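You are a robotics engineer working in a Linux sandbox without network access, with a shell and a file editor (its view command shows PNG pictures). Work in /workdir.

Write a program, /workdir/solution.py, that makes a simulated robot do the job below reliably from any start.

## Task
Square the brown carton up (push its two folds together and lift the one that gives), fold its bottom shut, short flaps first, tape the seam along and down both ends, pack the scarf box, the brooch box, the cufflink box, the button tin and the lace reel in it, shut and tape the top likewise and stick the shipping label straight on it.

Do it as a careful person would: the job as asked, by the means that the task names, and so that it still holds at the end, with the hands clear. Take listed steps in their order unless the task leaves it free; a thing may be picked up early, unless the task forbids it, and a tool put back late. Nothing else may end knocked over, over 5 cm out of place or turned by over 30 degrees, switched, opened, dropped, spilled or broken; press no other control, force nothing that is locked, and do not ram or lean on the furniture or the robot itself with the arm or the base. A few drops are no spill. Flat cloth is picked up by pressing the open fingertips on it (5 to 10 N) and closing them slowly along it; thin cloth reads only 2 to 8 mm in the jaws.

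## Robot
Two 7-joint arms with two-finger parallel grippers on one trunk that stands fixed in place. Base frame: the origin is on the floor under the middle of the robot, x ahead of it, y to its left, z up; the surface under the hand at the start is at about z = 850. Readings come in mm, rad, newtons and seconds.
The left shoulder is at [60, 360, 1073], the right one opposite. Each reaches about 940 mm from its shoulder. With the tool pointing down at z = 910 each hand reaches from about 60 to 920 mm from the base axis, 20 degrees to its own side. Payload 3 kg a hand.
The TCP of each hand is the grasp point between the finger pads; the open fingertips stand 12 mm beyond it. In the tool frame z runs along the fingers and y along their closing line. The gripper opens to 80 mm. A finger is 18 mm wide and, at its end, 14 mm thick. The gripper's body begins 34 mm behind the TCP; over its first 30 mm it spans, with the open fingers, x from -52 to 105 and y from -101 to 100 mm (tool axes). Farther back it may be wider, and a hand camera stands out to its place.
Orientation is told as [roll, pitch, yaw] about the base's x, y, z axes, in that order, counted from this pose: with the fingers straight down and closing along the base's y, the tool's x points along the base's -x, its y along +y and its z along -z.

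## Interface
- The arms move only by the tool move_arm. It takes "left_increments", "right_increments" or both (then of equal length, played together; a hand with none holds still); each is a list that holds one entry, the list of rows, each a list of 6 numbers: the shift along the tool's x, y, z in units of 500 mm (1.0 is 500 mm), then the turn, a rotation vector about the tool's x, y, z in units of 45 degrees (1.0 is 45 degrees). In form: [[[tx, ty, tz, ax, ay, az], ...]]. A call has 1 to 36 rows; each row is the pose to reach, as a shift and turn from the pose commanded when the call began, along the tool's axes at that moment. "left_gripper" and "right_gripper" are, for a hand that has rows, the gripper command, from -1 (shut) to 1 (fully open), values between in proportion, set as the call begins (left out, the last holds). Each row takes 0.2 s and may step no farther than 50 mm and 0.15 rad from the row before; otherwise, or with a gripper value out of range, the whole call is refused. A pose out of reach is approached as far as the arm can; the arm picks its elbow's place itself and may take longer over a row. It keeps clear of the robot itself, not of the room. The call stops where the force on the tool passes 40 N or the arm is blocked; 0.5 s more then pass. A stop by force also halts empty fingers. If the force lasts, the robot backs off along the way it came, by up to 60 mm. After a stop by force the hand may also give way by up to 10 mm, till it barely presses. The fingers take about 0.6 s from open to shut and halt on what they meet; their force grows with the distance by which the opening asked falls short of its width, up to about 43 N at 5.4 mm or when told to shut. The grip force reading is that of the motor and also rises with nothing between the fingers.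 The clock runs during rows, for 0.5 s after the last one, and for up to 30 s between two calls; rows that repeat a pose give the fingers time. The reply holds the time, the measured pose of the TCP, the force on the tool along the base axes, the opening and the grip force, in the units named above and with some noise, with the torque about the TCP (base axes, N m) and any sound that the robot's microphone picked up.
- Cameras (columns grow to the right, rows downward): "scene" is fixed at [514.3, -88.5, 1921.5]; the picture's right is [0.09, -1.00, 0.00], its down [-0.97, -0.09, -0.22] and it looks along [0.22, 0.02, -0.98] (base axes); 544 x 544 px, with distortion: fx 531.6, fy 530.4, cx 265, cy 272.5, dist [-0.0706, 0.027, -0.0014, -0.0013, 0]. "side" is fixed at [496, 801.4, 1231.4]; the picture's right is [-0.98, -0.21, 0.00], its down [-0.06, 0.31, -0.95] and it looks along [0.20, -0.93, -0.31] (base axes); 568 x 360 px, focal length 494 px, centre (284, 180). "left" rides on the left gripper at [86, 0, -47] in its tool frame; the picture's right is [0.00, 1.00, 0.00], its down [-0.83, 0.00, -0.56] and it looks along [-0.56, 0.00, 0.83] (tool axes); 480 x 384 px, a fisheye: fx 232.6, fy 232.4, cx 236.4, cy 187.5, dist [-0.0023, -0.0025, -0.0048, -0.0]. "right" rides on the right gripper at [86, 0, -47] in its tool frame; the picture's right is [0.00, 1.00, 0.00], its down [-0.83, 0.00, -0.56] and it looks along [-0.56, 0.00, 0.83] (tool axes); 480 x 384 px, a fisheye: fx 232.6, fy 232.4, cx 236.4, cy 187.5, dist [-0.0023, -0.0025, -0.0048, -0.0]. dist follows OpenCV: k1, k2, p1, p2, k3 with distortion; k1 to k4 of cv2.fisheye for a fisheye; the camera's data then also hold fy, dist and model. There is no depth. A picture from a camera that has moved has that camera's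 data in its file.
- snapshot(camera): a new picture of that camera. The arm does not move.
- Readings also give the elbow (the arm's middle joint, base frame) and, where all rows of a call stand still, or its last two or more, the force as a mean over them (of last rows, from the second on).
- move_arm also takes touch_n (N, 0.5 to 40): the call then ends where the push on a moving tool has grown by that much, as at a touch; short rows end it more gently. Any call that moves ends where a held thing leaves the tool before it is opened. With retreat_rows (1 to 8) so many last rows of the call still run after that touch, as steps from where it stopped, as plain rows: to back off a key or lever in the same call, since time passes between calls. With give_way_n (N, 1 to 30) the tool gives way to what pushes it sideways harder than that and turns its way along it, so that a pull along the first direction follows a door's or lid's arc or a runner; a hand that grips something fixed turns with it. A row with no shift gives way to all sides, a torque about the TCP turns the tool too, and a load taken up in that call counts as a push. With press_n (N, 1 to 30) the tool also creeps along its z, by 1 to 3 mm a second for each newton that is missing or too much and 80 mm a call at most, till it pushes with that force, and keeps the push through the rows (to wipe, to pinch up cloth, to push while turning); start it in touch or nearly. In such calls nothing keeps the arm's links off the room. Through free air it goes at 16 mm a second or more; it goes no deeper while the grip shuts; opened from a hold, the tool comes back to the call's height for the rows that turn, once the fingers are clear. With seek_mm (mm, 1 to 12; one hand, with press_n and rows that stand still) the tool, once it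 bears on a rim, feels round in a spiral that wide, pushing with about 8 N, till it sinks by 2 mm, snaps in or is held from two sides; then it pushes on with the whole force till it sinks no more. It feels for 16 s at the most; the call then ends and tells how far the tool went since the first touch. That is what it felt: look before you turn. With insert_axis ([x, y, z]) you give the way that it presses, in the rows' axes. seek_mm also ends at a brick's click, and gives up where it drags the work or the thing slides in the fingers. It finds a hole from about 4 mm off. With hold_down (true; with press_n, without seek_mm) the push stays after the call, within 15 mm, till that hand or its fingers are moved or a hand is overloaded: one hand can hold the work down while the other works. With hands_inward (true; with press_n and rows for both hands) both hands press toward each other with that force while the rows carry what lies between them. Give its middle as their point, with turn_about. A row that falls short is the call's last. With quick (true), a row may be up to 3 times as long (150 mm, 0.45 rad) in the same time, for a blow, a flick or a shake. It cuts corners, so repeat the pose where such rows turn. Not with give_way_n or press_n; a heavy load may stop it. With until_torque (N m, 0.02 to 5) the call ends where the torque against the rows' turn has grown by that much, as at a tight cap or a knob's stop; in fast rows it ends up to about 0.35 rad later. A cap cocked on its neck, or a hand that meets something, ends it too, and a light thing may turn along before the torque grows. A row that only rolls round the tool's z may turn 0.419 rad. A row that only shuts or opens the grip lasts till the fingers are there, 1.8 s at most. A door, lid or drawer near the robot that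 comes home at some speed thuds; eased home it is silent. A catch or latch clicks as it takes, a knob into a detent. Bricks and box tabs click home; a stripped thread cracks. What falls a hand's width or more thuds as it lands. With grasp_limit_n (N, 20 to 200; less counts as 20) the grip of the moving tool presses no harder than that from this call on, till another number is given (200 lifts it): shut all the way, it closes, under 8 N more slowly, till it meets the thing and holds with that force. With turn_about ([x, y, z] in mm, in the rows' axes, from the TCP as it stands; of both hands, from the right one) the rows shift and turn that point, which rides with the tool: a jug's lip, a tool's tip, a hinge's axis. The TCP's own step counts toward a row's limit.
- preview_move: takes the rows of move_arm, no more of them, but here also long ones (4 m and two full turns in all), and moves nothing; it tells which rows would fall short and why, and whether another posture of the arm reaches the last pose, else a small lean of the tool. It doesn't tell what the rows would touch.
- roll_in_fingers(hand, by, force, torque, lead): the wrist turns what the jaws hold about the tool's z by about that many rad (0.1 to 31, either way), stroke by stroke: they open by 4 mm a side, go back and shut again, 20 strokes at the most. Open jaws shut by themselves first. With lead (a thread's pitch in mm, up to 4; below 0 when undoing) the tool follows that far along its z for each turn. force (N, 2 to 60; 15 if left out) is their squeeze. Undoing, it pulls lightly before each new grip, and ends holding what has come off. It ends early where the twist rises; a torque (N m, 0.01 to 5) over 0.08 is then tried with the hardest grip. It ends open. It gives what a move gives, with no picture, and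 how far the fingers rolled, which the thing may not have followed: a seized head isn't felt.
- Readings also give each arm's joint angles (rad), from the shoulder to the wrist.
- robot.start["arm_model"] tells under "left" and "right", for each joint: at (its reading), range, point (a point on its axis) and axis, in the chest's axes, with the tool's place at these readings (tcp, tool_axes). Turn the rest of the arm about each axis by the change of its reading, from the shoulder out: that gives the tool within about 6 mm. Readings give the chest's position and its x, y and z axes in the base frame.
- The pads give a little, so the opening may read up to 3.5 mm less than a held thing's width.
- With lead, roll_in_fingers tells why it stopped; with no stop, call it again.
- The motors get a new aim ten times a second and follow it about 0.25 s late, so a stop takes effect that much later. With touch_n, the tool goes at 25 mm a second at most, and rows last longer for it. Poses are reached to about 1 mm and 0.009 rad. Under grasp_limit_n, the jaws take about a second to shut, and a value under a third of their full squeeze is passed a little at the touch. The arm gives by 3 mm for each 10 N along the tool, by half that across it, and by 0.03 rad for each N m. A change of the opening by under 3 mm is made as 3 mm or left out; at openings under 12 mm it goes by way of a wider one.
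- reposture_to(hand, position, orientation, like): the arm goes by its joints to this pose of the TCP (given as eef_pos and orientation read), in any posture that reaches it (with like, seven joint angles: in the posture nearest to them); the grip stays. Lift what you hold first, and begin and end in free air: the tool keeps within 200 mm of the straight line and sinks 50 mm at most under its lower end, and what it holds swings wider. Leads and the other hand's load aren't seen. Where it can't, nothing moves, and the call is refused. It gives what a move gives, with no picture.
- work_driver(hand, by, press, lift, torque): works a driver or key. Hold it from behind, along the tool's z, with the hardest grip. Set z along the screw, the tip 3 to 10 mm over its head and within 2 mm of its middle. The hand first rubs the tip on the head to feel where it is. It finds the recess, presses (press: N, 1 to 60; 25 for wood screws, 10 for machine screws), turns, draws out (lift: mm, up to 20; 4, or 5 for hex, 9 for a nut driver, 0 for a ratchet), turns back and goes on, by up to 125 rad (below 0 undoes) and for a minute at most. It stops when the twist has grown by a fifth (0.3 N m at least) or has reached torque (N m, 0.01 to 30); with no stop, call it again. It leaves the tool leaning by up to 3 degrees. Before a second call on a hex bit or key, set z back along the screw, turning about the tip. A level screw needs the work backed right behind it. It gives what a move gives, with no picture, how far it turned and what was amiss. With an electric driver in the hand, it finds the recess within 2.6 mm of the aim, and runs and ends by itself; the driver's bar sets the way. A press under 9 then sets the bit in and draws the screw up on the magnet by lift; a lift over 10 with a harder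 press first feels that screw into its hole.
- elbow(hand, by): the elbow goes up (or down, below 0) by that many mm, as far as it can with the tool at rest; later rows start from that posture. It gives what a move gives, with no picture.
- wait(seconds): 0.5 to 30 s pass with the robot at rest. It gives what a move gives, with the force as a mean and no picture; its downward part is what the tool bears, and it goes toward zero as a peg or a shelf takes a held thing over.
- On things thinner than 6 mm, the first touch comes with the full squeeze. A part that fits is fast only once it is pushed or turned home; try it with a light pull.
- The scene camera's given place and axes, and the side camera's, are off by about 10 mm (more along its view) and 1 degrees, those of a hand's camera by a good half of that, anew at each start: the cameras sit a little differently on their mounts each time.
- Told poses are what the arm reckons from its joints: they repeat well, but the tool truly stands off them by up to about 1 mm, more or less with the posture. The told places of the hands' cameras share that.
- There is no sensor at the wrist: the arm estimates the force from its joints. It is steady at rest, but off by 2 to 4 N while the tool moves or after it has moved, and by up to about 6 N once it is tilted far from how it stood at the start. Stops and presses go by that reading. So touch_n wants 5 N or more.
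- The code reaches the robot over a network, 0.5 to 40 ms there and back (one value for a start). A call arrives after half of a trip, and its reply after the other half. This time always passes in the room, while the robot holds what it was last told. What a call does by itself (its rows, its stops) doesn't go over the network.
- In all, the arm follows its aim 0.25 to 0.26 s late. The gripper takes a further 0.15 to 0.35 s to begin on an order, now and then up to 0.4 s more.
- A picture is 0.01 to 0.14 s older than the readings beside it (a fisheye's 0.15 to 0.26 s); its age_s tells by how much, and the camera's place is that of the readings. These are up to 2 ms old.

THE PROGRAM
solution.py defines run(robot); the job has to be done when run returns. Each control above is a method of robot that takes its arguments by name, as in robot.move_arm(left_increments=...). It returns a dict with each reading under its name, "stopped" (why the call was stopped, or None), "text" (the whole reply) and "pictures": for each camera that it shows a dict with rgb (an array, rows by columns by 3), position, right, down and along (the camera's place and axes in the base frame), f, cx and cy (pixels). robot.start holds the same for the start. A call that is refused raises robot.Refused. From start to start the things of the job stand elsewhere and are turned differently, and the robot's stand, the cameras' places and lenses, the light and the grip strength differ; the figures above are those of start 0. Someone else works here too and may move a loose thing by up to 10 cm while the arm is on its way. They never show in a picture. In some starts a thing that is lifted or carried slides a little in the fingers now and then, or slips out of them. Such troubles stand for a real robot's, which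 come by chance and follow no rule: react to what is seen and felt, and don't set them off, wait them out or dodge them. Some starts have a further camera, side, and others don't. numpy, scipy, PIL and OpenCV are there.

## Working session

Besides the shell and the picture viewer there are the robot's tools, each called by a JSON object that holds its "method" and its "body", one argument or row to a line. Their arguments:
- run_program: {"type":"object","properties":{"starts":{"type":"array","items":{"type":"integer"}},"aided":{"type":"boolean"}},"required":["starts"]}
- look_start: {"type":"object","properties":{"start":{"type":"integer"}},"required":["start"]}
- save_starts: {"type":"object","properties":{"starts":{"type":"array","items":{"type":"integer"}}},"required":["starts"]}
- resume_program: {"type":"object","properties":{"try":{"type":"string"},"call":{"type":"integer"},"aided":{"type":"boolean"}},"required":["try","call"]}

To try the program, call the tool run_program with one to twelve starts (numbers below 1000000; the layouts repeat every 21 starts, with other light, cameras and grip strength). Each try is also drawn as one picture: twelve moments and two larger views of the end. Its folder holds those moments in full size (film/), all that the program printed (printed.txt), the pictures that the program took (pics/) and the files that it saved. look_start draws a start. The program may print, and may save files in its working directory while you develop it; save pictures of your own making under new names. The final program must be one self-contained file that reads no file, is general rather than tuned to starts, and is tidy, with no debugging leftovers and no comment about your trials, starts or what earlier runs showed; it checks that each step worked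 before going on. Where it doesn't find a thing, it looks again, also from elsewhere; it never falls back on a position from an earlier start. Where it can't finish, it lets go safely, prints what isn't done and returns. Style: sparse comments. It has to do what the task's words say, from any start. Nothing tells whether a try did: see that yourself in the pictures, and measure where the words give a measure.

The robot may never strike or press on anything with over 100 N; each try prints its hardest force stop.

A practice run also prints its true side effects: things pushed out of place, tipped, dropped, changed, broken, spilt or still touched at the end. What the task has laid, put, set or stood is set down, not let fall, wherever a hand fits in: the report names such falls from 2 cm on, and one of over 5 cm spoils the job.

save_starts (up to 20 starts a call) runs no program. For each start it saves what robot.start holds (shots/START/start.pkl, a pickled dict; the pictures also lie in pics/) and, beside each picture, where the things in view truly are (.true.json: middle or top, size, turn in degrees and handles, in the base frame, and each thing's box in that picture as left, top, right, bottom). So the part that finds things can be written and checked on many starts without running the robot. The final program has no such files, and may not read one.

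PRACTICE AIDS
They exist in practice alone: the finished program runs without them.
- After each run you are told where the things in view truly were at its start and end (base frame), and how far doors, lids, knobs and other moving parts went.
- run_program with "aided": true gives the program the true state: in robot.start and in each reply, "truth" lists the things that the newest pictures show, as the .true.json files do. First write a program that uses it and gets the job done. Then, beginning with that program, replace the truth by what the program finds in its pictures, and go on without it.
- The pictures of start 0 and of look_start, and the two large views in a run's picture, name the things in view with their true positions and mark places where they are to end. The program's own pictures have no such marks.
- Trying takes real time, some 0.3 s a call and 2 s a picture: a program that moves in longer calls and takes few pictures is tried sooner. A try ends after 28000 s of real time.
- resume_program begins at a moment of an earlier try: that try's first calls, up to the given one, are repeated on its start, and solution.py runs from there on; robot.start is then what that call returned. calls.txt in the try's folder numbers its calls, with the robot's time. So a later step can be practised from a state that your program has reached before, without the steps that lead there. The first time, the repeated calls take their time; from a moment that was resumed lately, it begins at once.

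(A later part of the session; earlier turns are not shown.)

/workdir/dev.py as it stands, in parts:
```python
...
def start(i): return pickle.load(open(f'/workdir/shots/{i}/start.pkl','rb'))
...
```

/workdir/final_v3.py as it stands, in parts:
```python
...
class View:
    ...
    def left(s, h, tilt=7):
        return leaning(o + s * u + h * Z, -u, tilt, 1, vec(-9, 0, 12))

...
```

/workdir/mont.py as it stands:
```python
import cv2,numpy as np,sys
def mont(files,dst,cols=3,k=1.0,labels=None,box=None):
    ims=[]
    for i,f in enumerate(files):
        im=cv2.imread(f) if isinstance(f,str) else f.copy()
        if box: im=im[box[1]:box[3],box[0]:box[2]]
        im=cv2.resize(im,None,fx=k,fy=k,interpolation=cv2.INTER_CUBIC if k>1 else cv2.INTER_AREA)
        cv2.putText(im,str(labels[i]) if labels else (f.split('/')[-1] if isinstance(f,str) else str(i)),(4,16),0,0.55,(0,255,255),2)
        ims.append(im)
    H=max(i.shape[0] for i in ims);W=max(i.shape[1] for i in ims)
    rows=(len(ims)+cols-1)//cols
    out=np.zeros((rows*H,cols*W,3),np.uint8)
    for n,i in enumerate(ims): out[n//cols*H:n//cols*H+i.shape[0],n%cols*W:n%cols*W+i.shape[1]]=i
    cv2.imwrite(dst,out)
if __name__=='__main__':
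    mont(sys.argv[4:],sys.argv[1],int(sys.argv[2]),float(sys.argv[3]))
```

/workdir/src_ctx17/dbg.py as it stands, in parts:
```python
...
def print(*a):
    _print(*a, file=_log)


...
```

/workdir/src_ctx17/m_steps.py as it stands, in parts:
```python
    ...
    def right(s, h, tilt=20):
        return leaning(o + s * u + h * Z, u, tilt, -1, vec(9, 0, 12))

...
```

```bash
cd /workdir && cat src/n_tape.py src/p_label.py
```

```text
# The tape gun's frame lies at its middle, x from the handle to the roller, z along the roll's axis.
# It is held with the handle's end resting under the hand's camera, so that its weight can't turn it in the jaws.
DRAG = pose(vec(-48, -16, 23), DOWN)
HANDLE = pose(vec(-48, -16, -1), rot(Y, -20.5) @ DOWN)
ROLLER = vec(139.5, -47, 0)
TAIL = 55


def gun_way(G, edge):
    """From the gun's place out to where the hand has room for a deep grip."""
    return [G] + [shifted(G, vec(edge + 115 - G[0, 3], y, 0)) for y in (4, 66)]


def grip_handle(A, T):
    """Shuts the fingers on the gun's handle, or opens them again if it isn't there."""
    held = not A.go("right", T, grip=45, step=5, turn=0.08, hold=1, touch_n=15) and 20 < A.grip("right", 0) < 24.5
    if not held:
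        A.grip("right", 45)
    return held


def drag_gun(A, way):
    A.go("right", [shifted(G @ DRAG, Z) for G in way], step=10, hold=1)
    A.grip("right", 45)


def see_gun(A, near):
    poses = [viewing(apply(near, -20 * X), distance, side, 58) for distance, side in ((250, 0), (380, -25), (400, 25))]
    spreads = iter(((150, 40), (250, 100), (350, 180)))
    return locate(A, "right", "the tape gun", poses, lambda views: find_gun(views, apply(near, 36 * X)[:2], *next(spreads)), 0.38)


def lift_gun(A, wary):
    """Raises the gun, but sets it down again if it is seen to slide in the fingers."""
    low, seated = A.cmd["right"], covered(A.picture("right"))
    for rise, step in ((30 * Z, 8), (vec(-60, 0, 230), 25)):
        A.go("right", shifted(low, rise), step=step)
        if wary and covered(A.picture("right")) < seated - 30:
            lay_gun(A, low)
            return False
    return True


def lay_gun(A, T, *way):
    A.go("right", [*way, shifted(T, 40 * Z)], step=30, turn=0.11)
    A.go("right", T, step=5, hold=1, touch_n=15)
    A.grip("right", 45)


def take_gun(A, room):
    """Finds the gun, pulls it clear of its neighbours and lifts it."""
    G = gun_way(room.gun, room.edge)[-1] if room.gun_out else room.gun
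    A.ready("right", viewing(apply(G, -20 * X), 380, heading(G), 60))
    for attempt in range(4):
        G = see_gun(A, G)
        if not room.gun_out:
            room.gun = G
        way = gun_way(room.gun, room.edge)[1 + room.gun_out:]
        A.go("right", [shifted(G @ DRAG, 60 * Z), shifted(G @ DRAG, 25 * Z)], grip=45)
        if grip_handle(A, G @ DRAG):
            G, room.gun_out = way[-1], True
            drag_gun(A, way)
            A.go("right", shifted(G @ HANDLE, 14 * Z), turn=0.08)
            if grip_handle(A, G @ HANDLE) and lift_gun(A, attempt < 2):
                room.gun_in_hand = True
                return
    raise Failed("the fingers miss the tape gun")


def with_gun(A, room, work):
    """Does some work with the gun in the right hand, and begins anew if it slips out."""
    for _ in range(4):
        try:
            if not room.gun_in_hand:
                take_gun(A, room)
            return work()
        except Slipped:
            room.gun_in_hand = False
    raise Failed("the tape gun keeps slipping out")


def put_gun(A, room):
    way = gun_way(room.gun, room.edge)[::-1]
    over = shifted(way[0] @ HANDLE, 120 * Z)
    lay_gun(A, way[0] @ HANDLE, shifted(blend(A.cmd["right"], over, 0.5), vec(0, -40, 70)), over)
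    room.gun_in_hand = False
    A.go("right", shifted(way[0] @ DRAG, 3 * Z), step=8, turn=0.08)
    if grip_handle(A, way[0] @ DRAG):
        drag_gun(A, way[1:])
        room.gun_out = False
    A.go("right", shifted(A.cmd["right"], 100 * Z), step=20)
    require(not room.gun_out, "the tape gun can't be put back")


def rolling(B, x, z, slope, twist=0):
    """The hand that holds the roller at x, z of the carton, the handle raised by the slope. A twist lets weak jaws press harder."""
    R = np.column_stack([X * cos(slope) - Z * sin(slope), X * sin(slope) + Z * cos(slope), -Y])
    return B @ pose(vec(x, 0, z) - R @ ROLLER, R) @ turned(HANDLE, HANDLE[:3, 3], Z, twist)


def roll(A, B, top, way, **options):
    """Takes the roller through (x, height over the top, slope and perhaps twist)."""
    A.go("right", [rolling(B, x, top + z, *angles) for x, z, *angles in way], **options)


def tape_end(A, B, top, out, slope, heights, push, twist=0):
    """Rolls along the far (1) or near (-1) end wall. The gun yields in the jaws under this push, so the hand keeps closing in."""
    first, last = heights
    for more in (0, 1, 2):
        before, turn = A.rips, twist * (1 + 0.4 * more)
        roll(A, B, top, [(out * (END + 26), first, slope)], step=15)
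        roll(A, B, top, [(out * (END + 6), first, slope)], step=4, hold=1)
        wall = apply(inv(B) @ A.at("right") @ inv(HANDLE), ROLLER)[0] - out * (push + 4 * more)
        roll(A, B, top, [(wall, first, slope, 0.8 * turn), (wall - 4 * out, last, slope, turn)], step=4, turn=0.04)
        if A.rips - before >= 1 + (more == 0):
            return wall - 4 * out
        roll(A, B, top, [(out * (END + 26), last, slope)], step=10)
    raise Failed("no tape sticks to the carton's end")


def steadying(B, x, z):
    """The left hand with its fingertips on the left rim of the shut carton."""
    return leaning(apply(B, vec(x, 64, z)), B[:3, 1], 38, corner=vec(9, 0, 12))


def tape_seam(A, B, top, pressing):
    ahead, side = B[:3, 0], B[:3, 1]

    def aside(z):
        return steadying(B, -10, top + z)

    over = rolling(B, END + 30, top + 15, 82)
    A.go("right", [shifted(blend(A.cmd["right"], over, 0.5), vec(-10, -60, 50)), shifted(over, vec(-30, -80, 20)), over], step=25, turn=0.1)
    if gap(A.cmd["left"], pressing)[0] < 20:
        A.go("left", pressing, step=4)
    roll(A, B, top, [(END + 26, -TAIL, 85)], step=15)
    A.set_elbow("right", 1400)
    wall = tape_end(A, B, top, 1, 85, (-TAIL, -3), 8, np.interp(A.last["right_grasp_force"], (20, 30), (-7, 0)))
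    roll(A, B, top, [(wall + 1, 5, 80), (wall - 6, 8.5, 75)], step=3)
    roll(A, B, top, [(25, 8.3, 68)], step=7)
    here = A.cmd["left"]
    upright = leaning(apply(B, vec(-115, 130, top + 35)), unit(side / 2 - ahead), 22)
    A.go("left", [shifted(here, 20 * Z - 20 * ahead), shifted(here, 30 * Z - 30 * ahead + 60 * side), upright,
                  shifted(aside(30), 50 * side), aside(20)], step=20, grip=80)
    A.go("left", aside(-7), step=5)
    roll(A, B, top, [(-40, 8, 66), (-END - 2, 7.5, 64)], step=7)
    roll(A, B, top, [(-END - 26, 7, 56), (-END - 38, 0, 36)], step=12, turn=0.08)
    wall = tape_end(A, B, top, -1, 22, (-8, -TAIL), 4)
    roll(A, B, top, [(wall - 22, -TAIL, 24)], step=8)
    A.go("right", [shifted(rolling(B, -END - 50, top - 20, 45), -80 * side),
                   shifted(rolling(B, -END - 50, top + 60, 60), -200 * side)], step=20)
    A.go("left", aside(60), step=15)


def pinch(P, clear):
    """Both hands with their fingertips at the long walls, on the y axis of the frame P."""
    return [P @ pose(out * (SHORT / 2 + CARD + clear) - 9 * X - R @ vec(9, 0, 12), R)
            for out in (Y, -Y) for R in [aim(-out * cos(15) + X * sin(15), -X)]]


def quarter_turn(A, first, last, corners):
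    """Rolls the pinched carton by 90 degrees, its corners (in the pinch frame) clear of the table."""
    A.move(*pinch(first, -5), step=4, hold=1)
    way = []
    for t in np.linspace(0, 1, 11):
        P = blend(first, last, t)
        way.append(shifted(P, (apply(first, corners)[:, 2].min() + 15 - apply(P, corners)[:, 2].min()) * Z))
    A.move(*zip(*[pinch(P, -5) for P in way]), step=15, turn=0.1)
    A.move(*pinch(last, -5), step=5, hold=1)
    A.move(*pinch(last, 15), step=7)


def turn_over(A, B, goal):
    tall = RIM_DOWN + CARD
    corners = np.array([(x, 0, z) for x in (-END, END) for z in (-tall / 2, tall / 2)])
    stands = [B @ pose(tall / 2 * Z), goal @ pose(END * Z, rot(Y, 90)), goal @ pose(tall / 2 * Z, rot(Y, 180))]
    holds = [pose(vec(-30, 0, 50)), pose(vec(-35, 0, 12), rot(Y, -90))]
    first = stands[0] @ holds[0]
    over = pinch(shifted(first, 90 * Z), 50)
    for hand, T in zip(HANDS, over):
        A.ready(hand, shifted(T, vec(-40, 0, 1170 - T[2, 3])))
    A.move(*zip(over, pinch(first, 15)), step=25, grips={"left": 20, "right": 20})
    for i, hold in enumerate(holds):
        if i:
            A.move(*zip(*[pinch(blend(stands[1] @ holds[0], stands[1] @ hold, t), 15) for t in (0.25, 0.5, 0.75, 1)]), turn=0.12)
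        quarter_turn(A, stands[i] @ hold, stands[i + 1] @ hold, apply(inv(hold), corners))
    A.move(*pinch(shifted(stands[2] @ holds[1], 170 * Z), 70), step=25)


def reaching(pitch):
    """Axes of the right hand with its fingers forward and down, one jaw above the other."""
    return aim(vec(cos(pitch), 0, -sin(pitch)), -Y)


def take_label(A, L):
    def near(x, y, z, pitch=30):
        return L @ pose(vec(x - 39, y + 10, z + 5) - reaching(40) @ TIP, reaching(pitch))

    # With the elbow up the wrist would be straight here, so the elbow goes far out.
    high = near(-130, 0, 220)
    A.ready("right", high, A.chain["right"].solve(high, (-1.1, 0.95, 1.5, 1.8, -2, 0.6, -0.5), held=[1])[0])
    for _ in range(3):
        poses = near(-70, 0, 120), near(-110, 50, 190), near(-110, -50, 190)
        L = locate(A, "right", "the label", poses, lambda views: find_label(views, L[:2, 3], 130), 0.5)
        A.go("right", [near(-70, 0, 120), near(-30, 0, 10, 40)], grip=44)
        under = not A.go("right", near(0, 0, 0, 40), step=5, hold=1, touch_n=15)
        if under:
            A.go("right", near(0, 0, 5, 40), grip=0, hold=4, touch_n=35)
        if under and A.width("right") < 4:
            A.go("right", [near(-10, 0, 20, 40), near(-20, 0, 60, 40)], step=6)
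            if A.width("right") > 0.15:
                A.go("right", near(-60, 0, 150), step=15)
                return
        A.grip("right", 44)
        A.go("right", near(-40, 0, 10, 40), step=10)
    raise Failed("the fingers miss the label")


def stick_label(A, B):
    L = B @ pose(vec(-5, -27, RIM_UP + CARD))

    def hold(pitch, z):
        return L @ pose(vec(-19, 10, z) - reaching(pitch) @ vec(0, 0, 32), reaching(pitch))

    def dab(x, z):
        return L @ pose(vec(x, 0, z + 10.5), DOWN)

    A.move([steadying(B, 45, RIM_UP + z) for z in (170, 25)], [shifted(hold(30, 100), vec(40, -150, 10)), hold(30, 100)], step=20)
    A.go("left", steadying(B, 45, RIM_UP - 4), step=5)
    for press in (3, 5, 7):
        A.go("right", [hold(30, 70), hold(32, 45), hold(40, 22)], step=6)
        A.go("right", [hold(48, 7), hold(50, 3), hold(50, -12)], step=2.5, touch_n=9)
        here = A.cmd["right"]
        A.go("right", [shifted(here, -press * Z)] * 5 + [shifted(here, 2 * Z)], step=2)
        A.grip("right", 14)
        A.go("right", [shifted(here, -d * here[:3, 2]) for d in (10, 20, 30, 90)], step=10)
        if A.grip("right", 0) < 0.15:
            break
    else:
        raise Failed("the label keeps sticking to the fingers")
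    A.go("left", [steadying(B, 45, RIM_UP + 60), shifted(steadying(B, 0, RIM_UP + 200), 200 * B[:3, 1])])
    A.ready("right", dab(-45, 190))
    A.go("right", dab(-45, 30), grip=30)
    for x in (-45, 0, 45):
        A.go("right", [dab(x, 8), dab(x, -4)], step=6, hold=1)
        A.go("right", dab(x, 8))
    A.go("right", dab(0, 100))
```

```bash
cd /workdir && P=runs/090_start71/pics && python3 mont.py v/a.png 4 0.66 $P/234_left.png $P/241_left.png $P/243_left.png $P/245_left.png $P/248_left.png $P/257_left.png $P/288_left.png $P/294_left.png $P/297_left.png $P/299_left.png $P/301_left.png $P/303_left.png $P/305_left.png $P/308_left.png $P/317_left.png $P/331_left.png; awk '$1>=222 && $1<=250' runs/090_start71/calls.txt | tr '\n' ';'
```

```text
222 461.6 s snapshot;223 463.9 s move_arm;224 465.2 s move_arm;225 468.8 s move_arm;226 470.7 s move_arm;227 472.8 s move_arm;228 474.3 s move_arm;229 477.0 s move_arm;230 477.0 s snapshot;231 481.8 s move_arm;232 481.9 s snapshot;233 486.9 s move_arm;234 488.6 s move_arm;235 490.7 s move_arm;236 490.7 s snapshot;237 492.9 s move_arm;238 494.2 s move_arm;239 497.8 s move_arm;240 499.5 s move_arm;241 501.6 s move_arm;242 503.1 s move_arm;243 505.8 s move_arm;244 505.8 s snapshot;245 510.8 s move_arm;246 510.8 s snapshot;247 512.5 s move_arm;248 514.2 s move_arm;249 515.9 s move_arm;250 516.9 s move_arm;
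```

View /workdir/v/a.png

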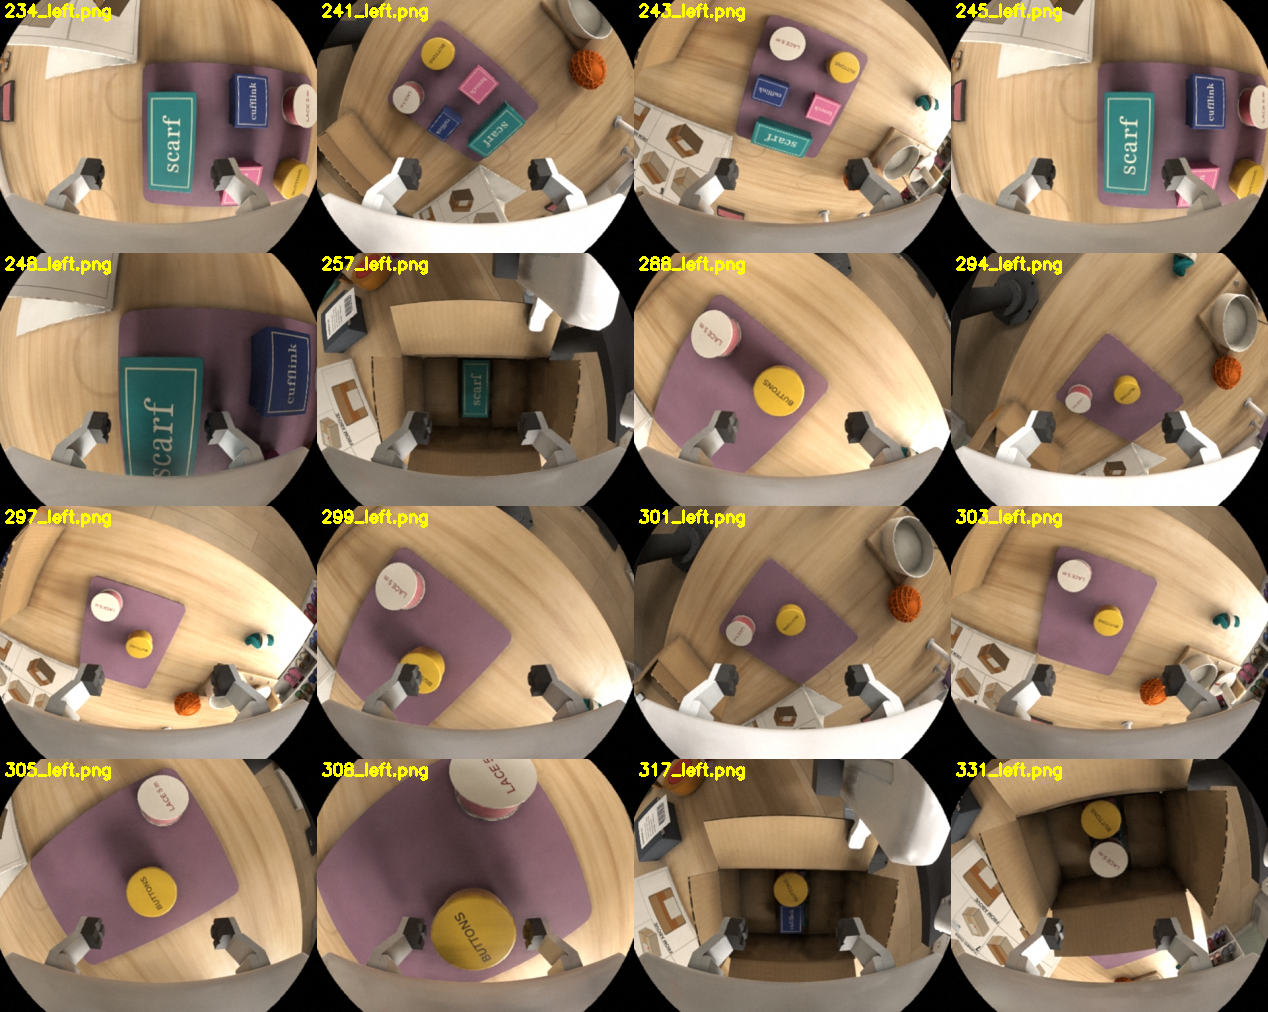

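```bash
cd /workdir && P=runs/090_start86/pics && Q=runs/090_start88/pics && python3 mont.py v/a.png 4 0.66 $P/249_left.png $P/252_left.png $P/258_left.png $P/260_left.png $P/263_left.png $P/265_left.png $P/268_left.png $P/276_left.png $Q/263_left.png $Q/266_left.png $Q/270_left.png $Q/272_left.png $Q/274_left.png $Q/277_left.png $Q/281_left.png $Q/284_left.png;  P=runs/090_start90/pics && Q=runs/090_start91/pics && R=runs/090_start92/pics && python3 mont.py v/b.png 5 0.53 $P/263_left.png $P/265_left.png $P/267_left.png $P/269_left.png $P/272_left.png $P/283_left.png $P/286_left.png $P/291_left.png $P/293_left.png $P/295_left.png $Q/249_left.png $Q/252_left.png $Q/257_left.png $Q/259_left.png $Q/264_left.png $R/277_left.png $R/280_left.png $R/286_left.png $R/288_left.png $R/292_left.png
```

```text
(no output)
```

View /workdir/v/a.png

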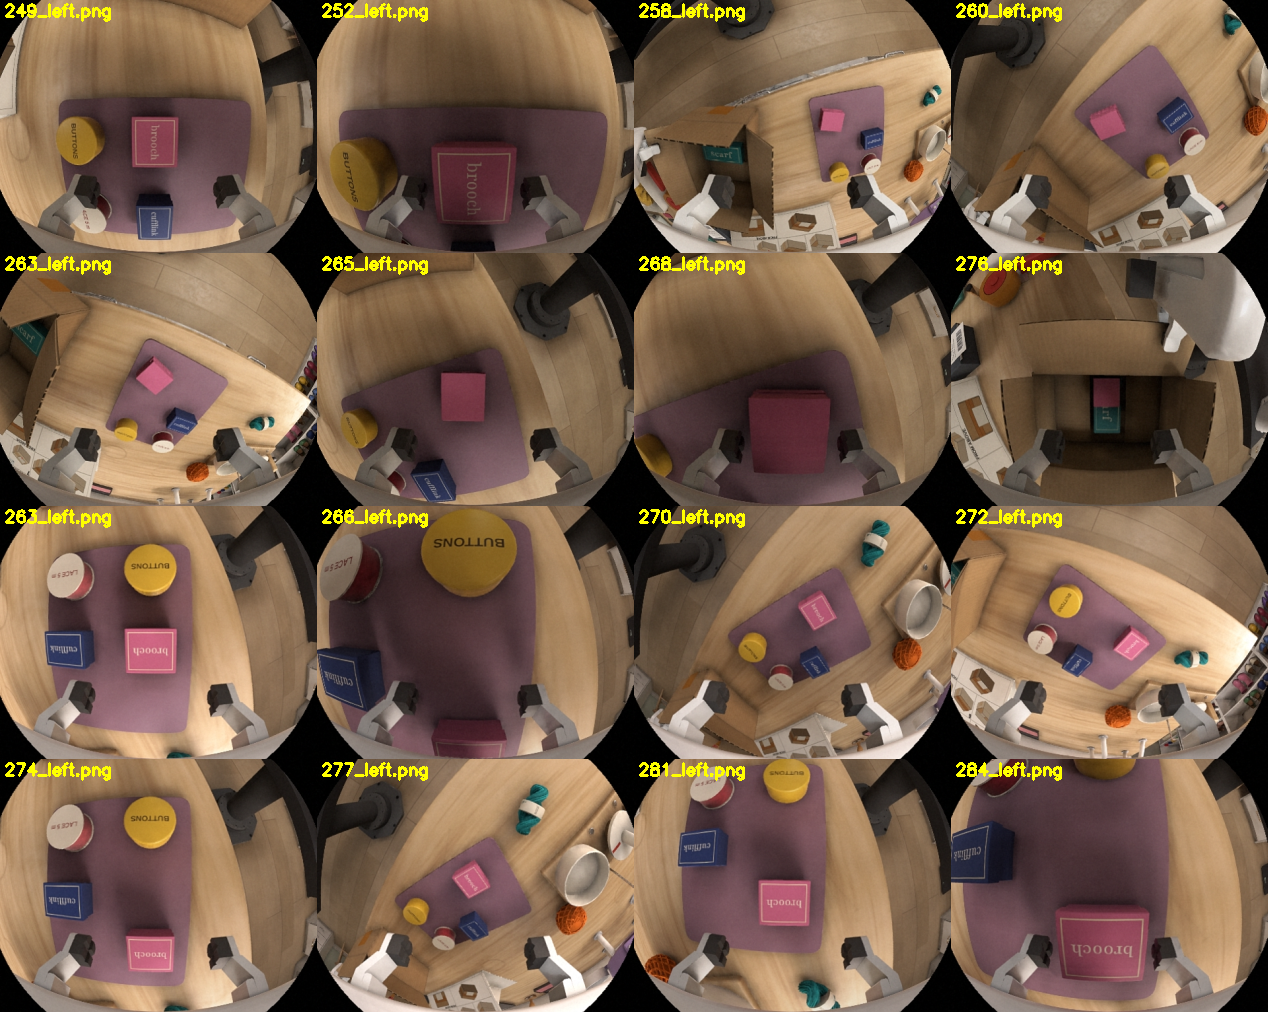

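View /workdir/v/b.png

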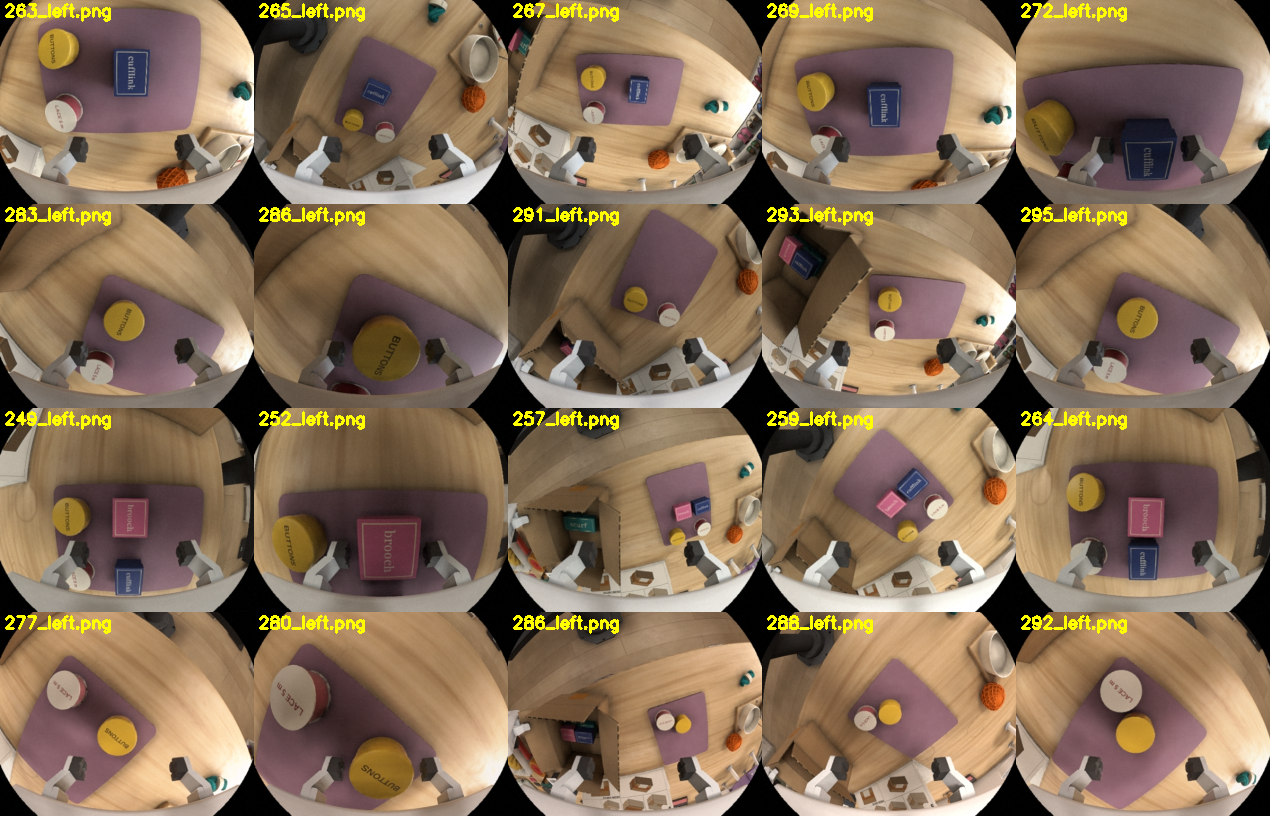

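```bash
cd /workdir && python3 - <<'E'
import glob,os,re
from mont import mont
for s in (71,):
    d=f'runs/090_start{s}'
    calls=[l.split() for l in open(d+'/calls.txt')]
    sn=[c for c in calls if c[3]=='snapshot']
    pics=sorted(p for p in os.listdir(d+'/pics') if p.endswith('png') and not p.startswith('000'))
    print(len(sn),len(pics))
    for c,p in list(zip(sn,pics))[24:46]: print(c[0],c[1],p,end=' | ')
fs=[];lab=[]
for d in sorted(glob.glob('runs/090_start*')):
    pics=sorted(p for p in glob.glob(d+'/pics/*right.png'))
    fs.append(pics[-1]);lab.append(d[-2:])
mont(fs,'v/a.png',4,0.66,lab)
fs=[]
for d in sorted(glob.glob('runs/090_start*')):
    fs.append(sorted(glob.glob(d+'/film/*.png'))[-1])
mont(fs,'v/b.png',4,0.6,lab)
E
```

```text
60 60
187 385.6 224_right.png | 196 412.1 234_left.png | 202 425.0 241_left.png | 204 428.7 243_left.png | 206 433.4 245_left.png | 209 437.2 248_left.png | 217 453.0 257_left.png | 219 457.9 259_left.png | 222 461.6 262_left.png | 230 477.0 271_left.png | 232 481.9 273_left.png | 236 490.7 277_left.png | 244 505.8 286_left.png | 246 510.8 288_left.png | 252 522.2 294_left.png | 254 525.8 297_left.png | 256 529.1 299_left.png | 258 534.6 301_left.png | 260 538.1 303_left.png | 262 542.7 305_left.png | 265 546.5 308_left.png | 273 561.8 317_left.png | 
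```

View /workdir/v/a.png

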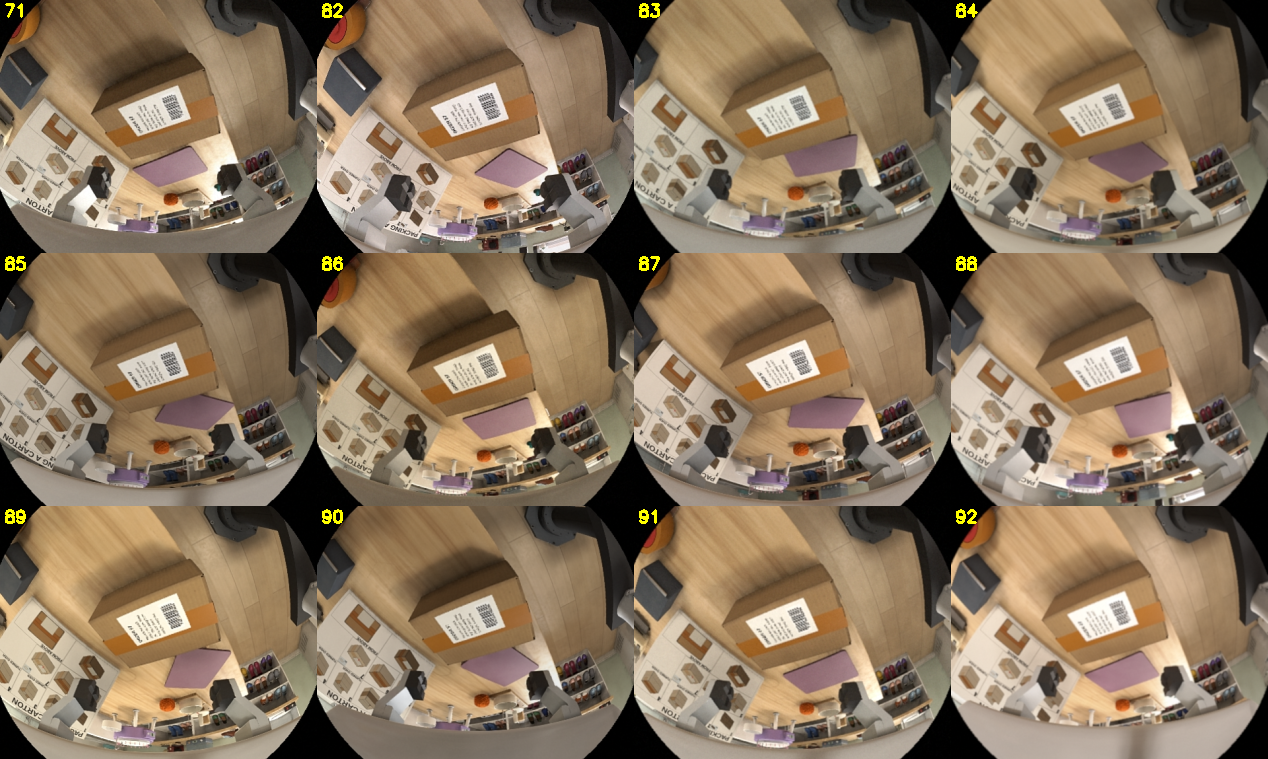

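View /workdir/v/b.png

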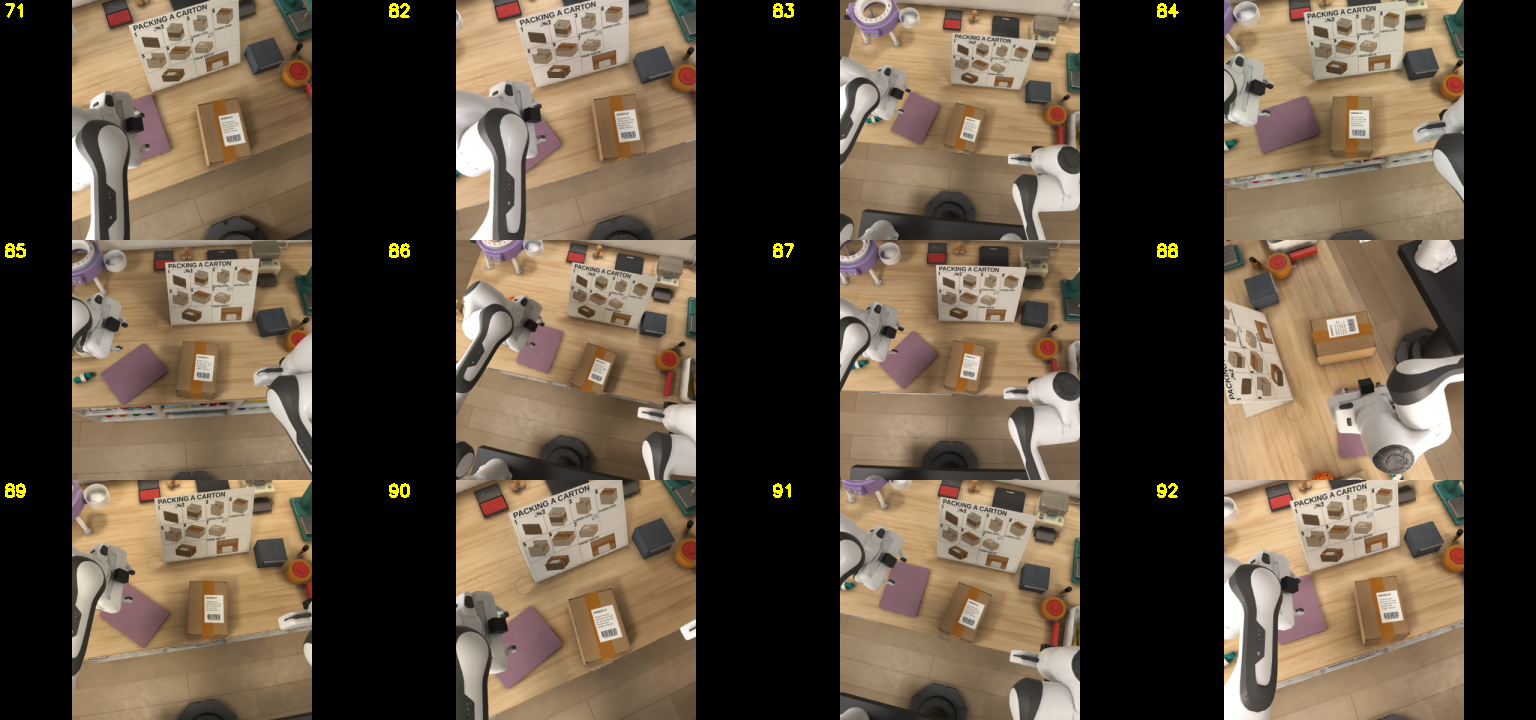

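```bash
cd /workdir && cmp solution.py final_v3.py && cat > solution.py <<'E'
def run(robot):
    print(robot.start.get("stopped"))
    print(robot.start.get("text"))
E
python3 - <<'E'
import glob
from mont import mont
fs=[];lab=[]
for s in (83,86,88,90,92):
    d=f'runs/090_start{s}'
    f=sorted(glob.glob(d+'/film/*.png'))
    p=sorted(glob.glob(d+'/pics/*right.png'))
    print(s,[x.split('/')[-1] for x in f])
    L=sorted(glob.glob(d+'/pics/*left.png'))
    n=lambda x:int(x.split('/')[-1][:3])
    first=[x for x in L if n(x)>190][0]
    before=[x for x in p if n(x)<n(first)]
    for x in (before[-1],first,[x for x in p if n(x)>n(first)][0],p[-2]):
        fs.append(x);lab.append(f'{s} '+x.split('/')[-1])
mont(fs,'v/a.png',4,0.66,lab)
E
```

```text
83 ['00_0s.png', '01_34s.png', '02_75s.png', '03_100s.png', '04_152s.png', '05_192s.png', '06_272s.png', '07_341s.png', '08_478s.png', '09_594s.png', '10_775s.png', '11_832s.png']
86 ['00_0s.png', '01_48s.png', '02_75s.png', '03_117s.png', '04_151s.png', '05_212s.png', '06_264s.png', '07_370s.png', '08_466s.png', '09_645s.png', '10_758s.png', '11_871s.png']
88 ['00_0s.png', '01_46s.png', '02_71s.png', '03_111s.png', '04_159s.png', '05_222s.png', '06_277s.png', '07_391s.png', '08_544s.png', '09_710s.png', '10_790s.png', '11_881s.png']
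90 ['00_0s.png', '01_45s.png', '02_72s.png', '03_112s.png', '04_146s.png', '05_205s.png', '06_257s.png', '07_366s.png', '08_455s.png', '09_624s.png', '10_734s.png', '11_850s.png']
92 ['00_0s.png', '01_44s.png', '02_72s.png', '03_112s.png', '04_146s.png', '05_208s.png', '06_258s.png', '07_367s.png', '08_455s.png', '09_630s.png', '10_737s.png', '11_852s.png']
```

{"method": "resume_program", "body": {
  "try": "090_start71",
  "call": 198
}}

```text
start 71: the program ran to its end; ended at 415 s after 0 calls; force stops 0; side effects: pc carton front top is still touched; pc scarf is still touched; picture: runs/091_start71/film.png
truly, at the start (base frame, mm): brown carton middle [720.0, 5.0, 852.0], turned -90.0 degrees; scarf box middle [885.0, 260.0, 872.0], turned -90.0 degrees; brown carton inside top [675.0, 5.0, 928.0], turned -90.0 degrees; brooch box middle [800.0, 308.0, 871.0], turned -90.0 degrees; cufflink box middle [800.0, 212.0, 873.0], turned -90.0 degrees; button tin middle [717.0, 308.0, 873.0], turned -90.0 degrees; lace reel middle [717.0, 212.0, 873.0], turned -90.0 degrees; shipping label middle [884.0, -332.0, 925.0], turned -90.0 degrees; brown carton back bottom flap middle [631.0, -145.0, 861.0], turned to 0.0 degrees (shut 90.0, open 0.0); brown carton right bottom flap middle [635.0, -180.0, 854.0], turned to -0.0 degrees (shut 90.0, open 0.0); brown carton front bottom flap middle [631.0, 5.0, 852.0], turned to 0.0 degrees (shut 90.0, open 0.0); brown carton left bottom flap middle [635.0, 40.0, 858.0], turned to 0.0 degrees (shut 90.0, open 0.0); brown carton back wall middle [720.0, -145.0, 861.0], turned to 178.0 degrees (shut 90.0, open 0.0); brown carton left wall middle [720.0, 40.0, 858.0], turned to 2.0 degrees (shut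 90.0, open 0.0); brown carton back top flap middle [809.0, -145.0, 861.0], turned to 0.0 degrees (shut 90.0, open 0.0); brown carton front top flap middle [809.0, 5.0, 852.0], turned to 0.0 degrees (shut 90.0, open 0.0)
truly, at the end (base frame, mm): brown carton middle [640.0, -110.0, 902.0], turned 156.0 degrees; scarf box middle [885.0, 260.0, 872.0], turned -90.0 degrees; brown carton inside top [671.0, -40.0, 858.0], turned 156.0 degrees; brooch box middle [800.0, 308.0, 871.0], turned -90.0 degrees; cufflink box middle [800.0, 212.0, 873.0], turned -90.0 degrees; button tin middle [717.0, 308.0, 873.0], turned -90.0 degrees; lace reel middle [717.0, 212.0, 873.0], turned -90.0 degrees; shipping label middle [884.0, -332.0, 925.0], turned -90.0 degrees; brown carton front top flap middle [628.0, -137.0, 977.0], turned to -50.7 degrees (shut 90.0, open 0.0); order board middle [800.0, 260.0, 854.0], turned -90.0 degrees; brown carton right top flap middle [567.0, 5.0, 987.0], turned to 0.0 degrees (shut 90.0, open 0.0); brown carton right wall middle [567.0, 5.0, 902.0], turned to 89.3 degrees (shut 90.0, open 0.0); brown carton front bottom flap middle [655.0, -75.0, 852.0], turned to 90.2 degrees (shut 90.0, open 0.0); brown carton right bottom flap middle [603.0, -10.0, 856.0], turned to 89.9 degrees (shut 90.0, open 0.0); brown carton left top flap middle [772.0, -84.0, 988.0], turned to 0.0 degrees (shut 90.0, open 0.0); brown carton back bottom flap middle [685.0, -4.0, 852.0], turned to 90.2 degrees (shut 90.0, open 0.0)
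truly, parts that move: brown carton back bottom flap turns from 90 (shut) to 0 (open) degrees: 0 at the start, -68.2 to 90.3 on the way, 90.2 at the end; brown carton right bottom flap turns from 90 (shut) to 0 (open) degrees: -0 at the start, -0 to 123.9 on the way, 89.9 at the end; brown carton front bottom flap turns from 90 (shut) to 0 (open) degrees: 0 at the start, -67.8 to 90.3 on the way, 90.2 at the end; brown carton left bottom flap turns from 90 (shut) to 0 (open) degrees: 0 at the start, -0.5 to 115.2 on the way, 89.9 at the end; brown carton back wall turns from 90 (shut) to 0 (open) degrees: 178 at the start, 45 to 178 on the way, 90.7 at the end; brown carton left wall turns from 90 (shut) to 0 (open) degrees: 2 at the start, 2 to 135 on the way, 89.3 at the end; brown carton back top flap turns from 90 (shut) to 0 (open) degrees: 0 at the start, -79.6 to 2.3 on the way, -39.8 at the end; brown carton front top flap turns from 90 (shut) to 0 (open) degrees: 0 at the start, -104.5 to 4.4 on the way, -50.7 at the end
stopped in row 5 (left hand): the force on the tool changed by as much as was asked; the commanded pose now lies on the row's line, as far along as the tool got
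clock: 415.5
left_eef_pos: [892.1, 253.6, 908.3]
left_orientation: [-0.237, 0.499, 1.457]
left_force: [-1.5, 0.4, 1.6]
left_torque: [0.0, -0.01, 0.03]
left_grip_width: 70.1
left_grasp_force: 0.2
left_joint angles: [-0.208, 1.185, 0.543, 0.815, 0.021, 1.009, 1.477]
left_elbow: [380.8, 383.7, 1125.7]
right_eef_pos: [558.7, -126.0, 991.0]
right_orientation: [0.874, 0.004, -0.405]
right_force: [-1.8, 2.0, 2.0]
right_torque: [-0.2, -0.09, -0.24]
right_grip_width: 3.4
right_grasp_force: 25.1
right_joint angles: [-0.059, 0.012, 0.424, 2.4, 1.508, 0.585, -0.513]
right_elbow: [141.0, -330.9, 1387.9]
left joints allow a turn about the tool's z of: [5.236, -0.698]
chest position: [-0.2, 0.0, 1073.1]
chest axes: [[1.0, 0.0, 0.0002], [0.0, 1.0, 0.0], [-0.0002, 0.0, 1.0]]
stopped in row 5 (left hand): the force on the tool changed by as much as was asked; the commanded pose now lies on the row's line, as far along as the tool got
```

View /workdir/v/a.png

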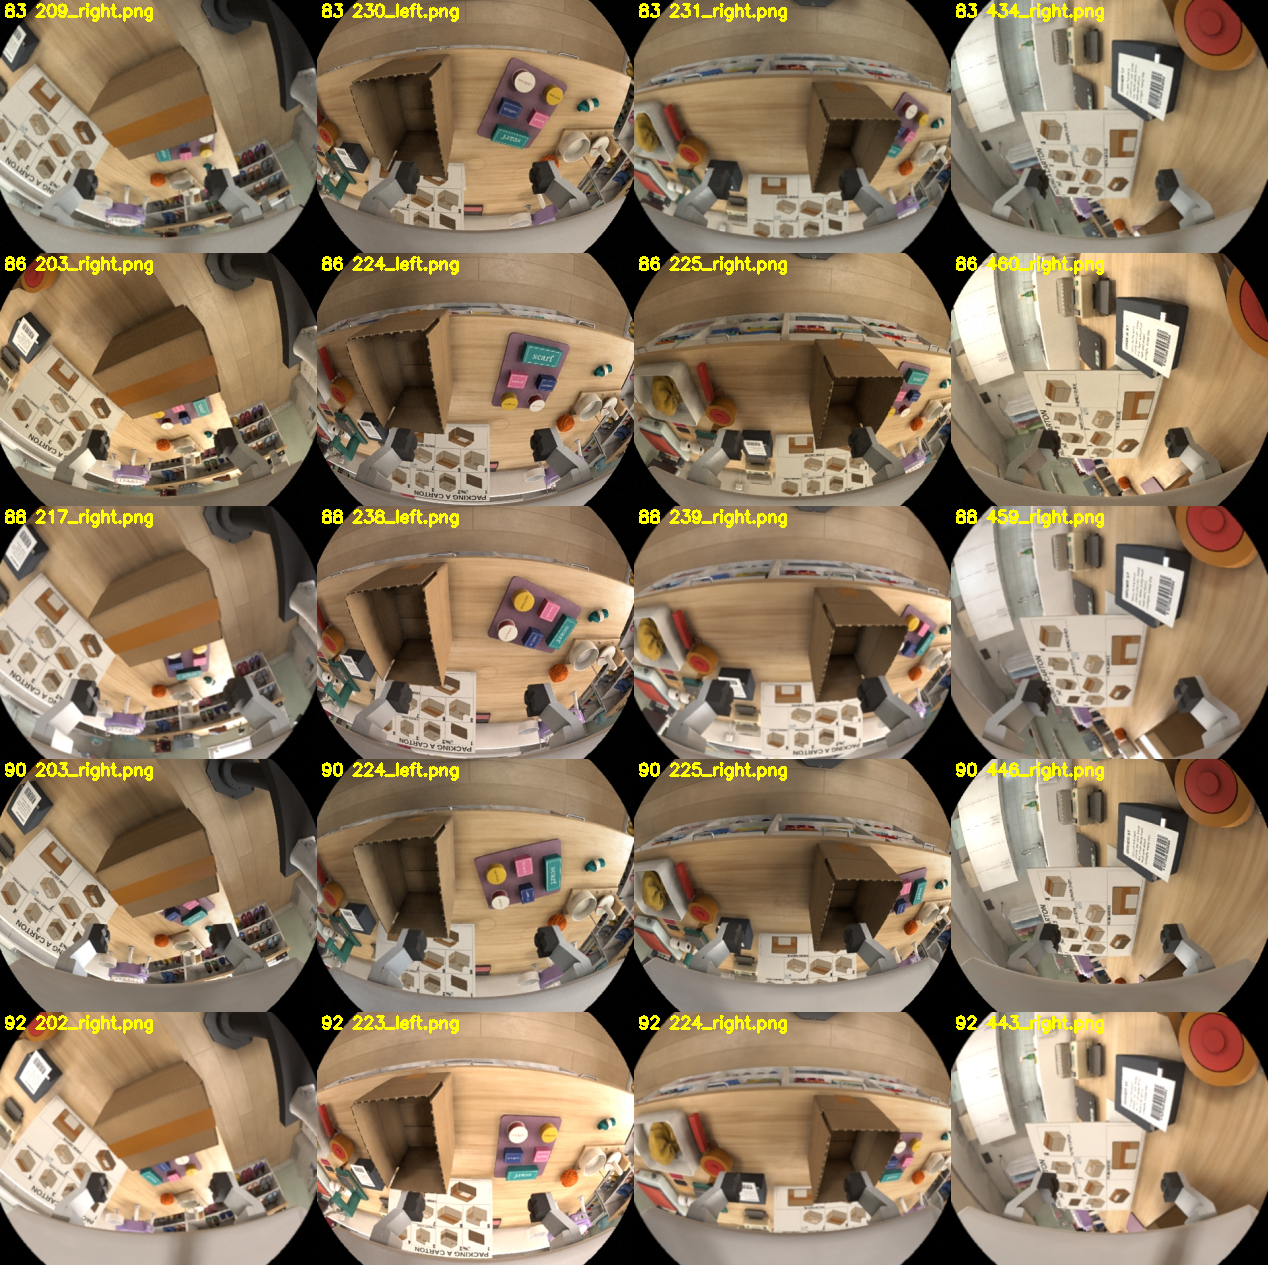

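{"method": "resume_program", "body": {
  "try": "090_start71",
  "call": 248
}}

```text
start 71: the program ran to its end; ended at 514 s after 0 calls; force stops 0; side effects: pc carton front top is still touched; pc tin is still touched; picture: runs/092_start71/film.png
truly, at the start (base frame, mm): brown carton middle [720.0, 5.0, 852.0], turned -90.0 degrees; scarf box middle [885.0, 260.0, 872.0], turned -90.0 degrees; brown carton inside top [675.0, 5.0, 928.0], turned -90.0 degrees; brooch box middle [800.0, 308.0, 871.0], turned -90.0 degrees; cufflink box middle [800.0, 212.0, 873.0], turned -90.0 degrees; button tin middle [717.0, 308.0, 873.0], turned -90.0 degrees; lace reel middle [717.0, 212.0, 873.0], turned -90.0 degrees; shipping label middle [884.0, -332.0, 925.0], turned -90.0 degrees; brown carton back bottom flap middle [631.0, -145.0, 861.0], turned to 0.0 degrees (shut 90.0, open 0.0); brown carton right bottom flap middle [635.0, -180.0, 854.0], turned to -0.0 degrees (shut 90.0, open 0.0); brown carton front bottom flap middle [631.0, 5.0, 852.0], turned to 0.0 degrees (shut 90.0, open 0.0); brown carton left bottom flap middle [635.0, 40.0, 858.0], turned to 0.0 degrees (shut 90.0, open 0.0); brown carton back wall middle [720.0, -145.0, 861.0], turned to 178.0 degrees (shut 90.0, open 0.0); brown carton left wall middle [720.0, 40.0, 858.0], turned to 2.0 degrees (shut 90.0, open 0.0); brown carton back top flap middle [809.0, -145.0, 861.0], turned to 0.0 degrees (shut 90.0, open 0.0); brown carton front top flap middle [809.0, 5.0, 852.0], turned to 0.0 degrees (shut 90.0, open 0.0)
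truly, at the end (base frame, mm): brown carton middle [640.0, -110.0, 902.0], turned 156.0 degrees; scarf box middle [664.0, -52.0, 868.0], turned -113.0 degrees; brooch box middle [655.0, -81.0, 895.0], turned -113.0 degrees; cufflink box middle [678.0, -27.0, 897.0], turned -113.0 degrees; button tin middle [778.0, 292.0, 873.0], turned -91.0 degrees; lace reel middle [720.0, 212.0, 873.0], turned -90.0 degrees; shipping label middle [884.0, -332.0, 925.0], turned -90.0 degrees; brown carton front top flap middle [628.0, -138.0, 977.0], turned to -50.7 degrees (shut 90.0, open 0.0); order board middle [803.0, 260.0, 854.0], turned -90.0 degrees; brown carton right top flap middle [567.0, 5.0, 987.0], turned to -0.1 degrees (shut 90.0, open 0.0); brown carton right wall middle [567.0, 5.0, 902.0], turned to 89.3 degrees (shut 90.0, open 0.0); brown carton front bottom flap middle [655.0, -75.0, 852.0], turned to 89.9 degrees (shut 90.0, open 0.0); brown carton right bottom flap middle [602.0, -10.0, 856.0], turned to 89.7 degrees (shut 90.0, open 0.0); brown carton left top flap middle [772.0, -84.0, 987.0], turned to 0.0 degrees (shut 90.0, open 0.0); brown carton back bottom flap middle [684.0, -4.0, 852.0], turned to 89.9 degrees (shut 90.0, open 0.0); brown carton back wall middle [700.0, 31.0, 903.0], turned to 90.7 degrees (shut 90.0, open 0.0)
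truly, parts that move: brown carton back bottom flap turns from 90 (shut) to 0 (open) degrees: 0 at the start, 0 to 90.2 on the way, 89.9 at the end; brown carton right bottom flap turns from 90 (shut) to 0 (open) degrees: -0 at the start, -0 to 89.9 on the way, 89.7 at the end; brown carton front bottom flap turns from 90 (shut) to 0 (open) degrees: 0 at the start, 0 to 90.2 on the way, 89.9 at the end; brown carton left bottom flap turns from 90 (shut) to 0 (open) degrees: 0 at the start, 0 to 89.8 on the way, 89.7 at the end; brown carton back wall turns from 90 (shut) to 0 (open) degrees: 178 at the start, 90.7 to 178 on the way, 90.7 at the end; brown carton left wall turns from 90 (shut) to 0 (open) degrees: 2 at the start, 2 to 89.3 on the way, 89.3 at the end; brown carton back top flap turns from 90 (shut) to 0 (open) degrees: 0 at the start, -39.8 to 0 on the way, -39.7 at the end; brown carton front top flap turns from 90 (shut) to 0 (open) degrees: 0 at the start, -50.9 to 0 on the way, -50.7 at the end
stopped in row 6 (left hand): the force on the tool changed by as much as was asked; the commanded pose now lies on the row's line, as far along as the tool got
clock: 514.2
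left_eef_pos: [723.5, 310.4, 898.1]
left_orientation: [-0.012, 0.452, 0.695]
left_force: [1.1, -0.3, 1.0]
left_torque: [-0.03, -0.08, -0.1]
left_grip_width: 72.1
left_grasp_force: 0.3
left_joint angles: [-0.489, 0.895, 0.693, 1.353, -0.206, 1.374, 0.852]
left_elbow: [337.8, 447.7, 1220.7]
right_eef_pos: [559.0, -126.3, 991.0]
right_orientation: [0.876, 0.004, -0.405]
right_force: [-2.1, 2.1, 4.2]
right_torque: [-0.24, -0.08, -0.23]
right_grip_width: 3.4
right_grasp_force: 25.1
right_joint angles: [-0.056, 0.012, 0.421, 2.4, 1.511, 0.583, -0.515]
right_elbow: [141.0, -330.9, 1387.9]
left joints allow a turn about the tool's z of: [4.887, -1.396]
chest position: [-0.2, 0.0, 1073.1]
chest axes: [[1.0, 0.0, 0.0002], [0.0, 1.0, 0.0], [-0.0002, 0.0, 1.0]]
stopped in row 6 (left hand): the force on the tool changed by as much as was asked; the commanded pose now lies on the row's line, as far along as the tool got
```

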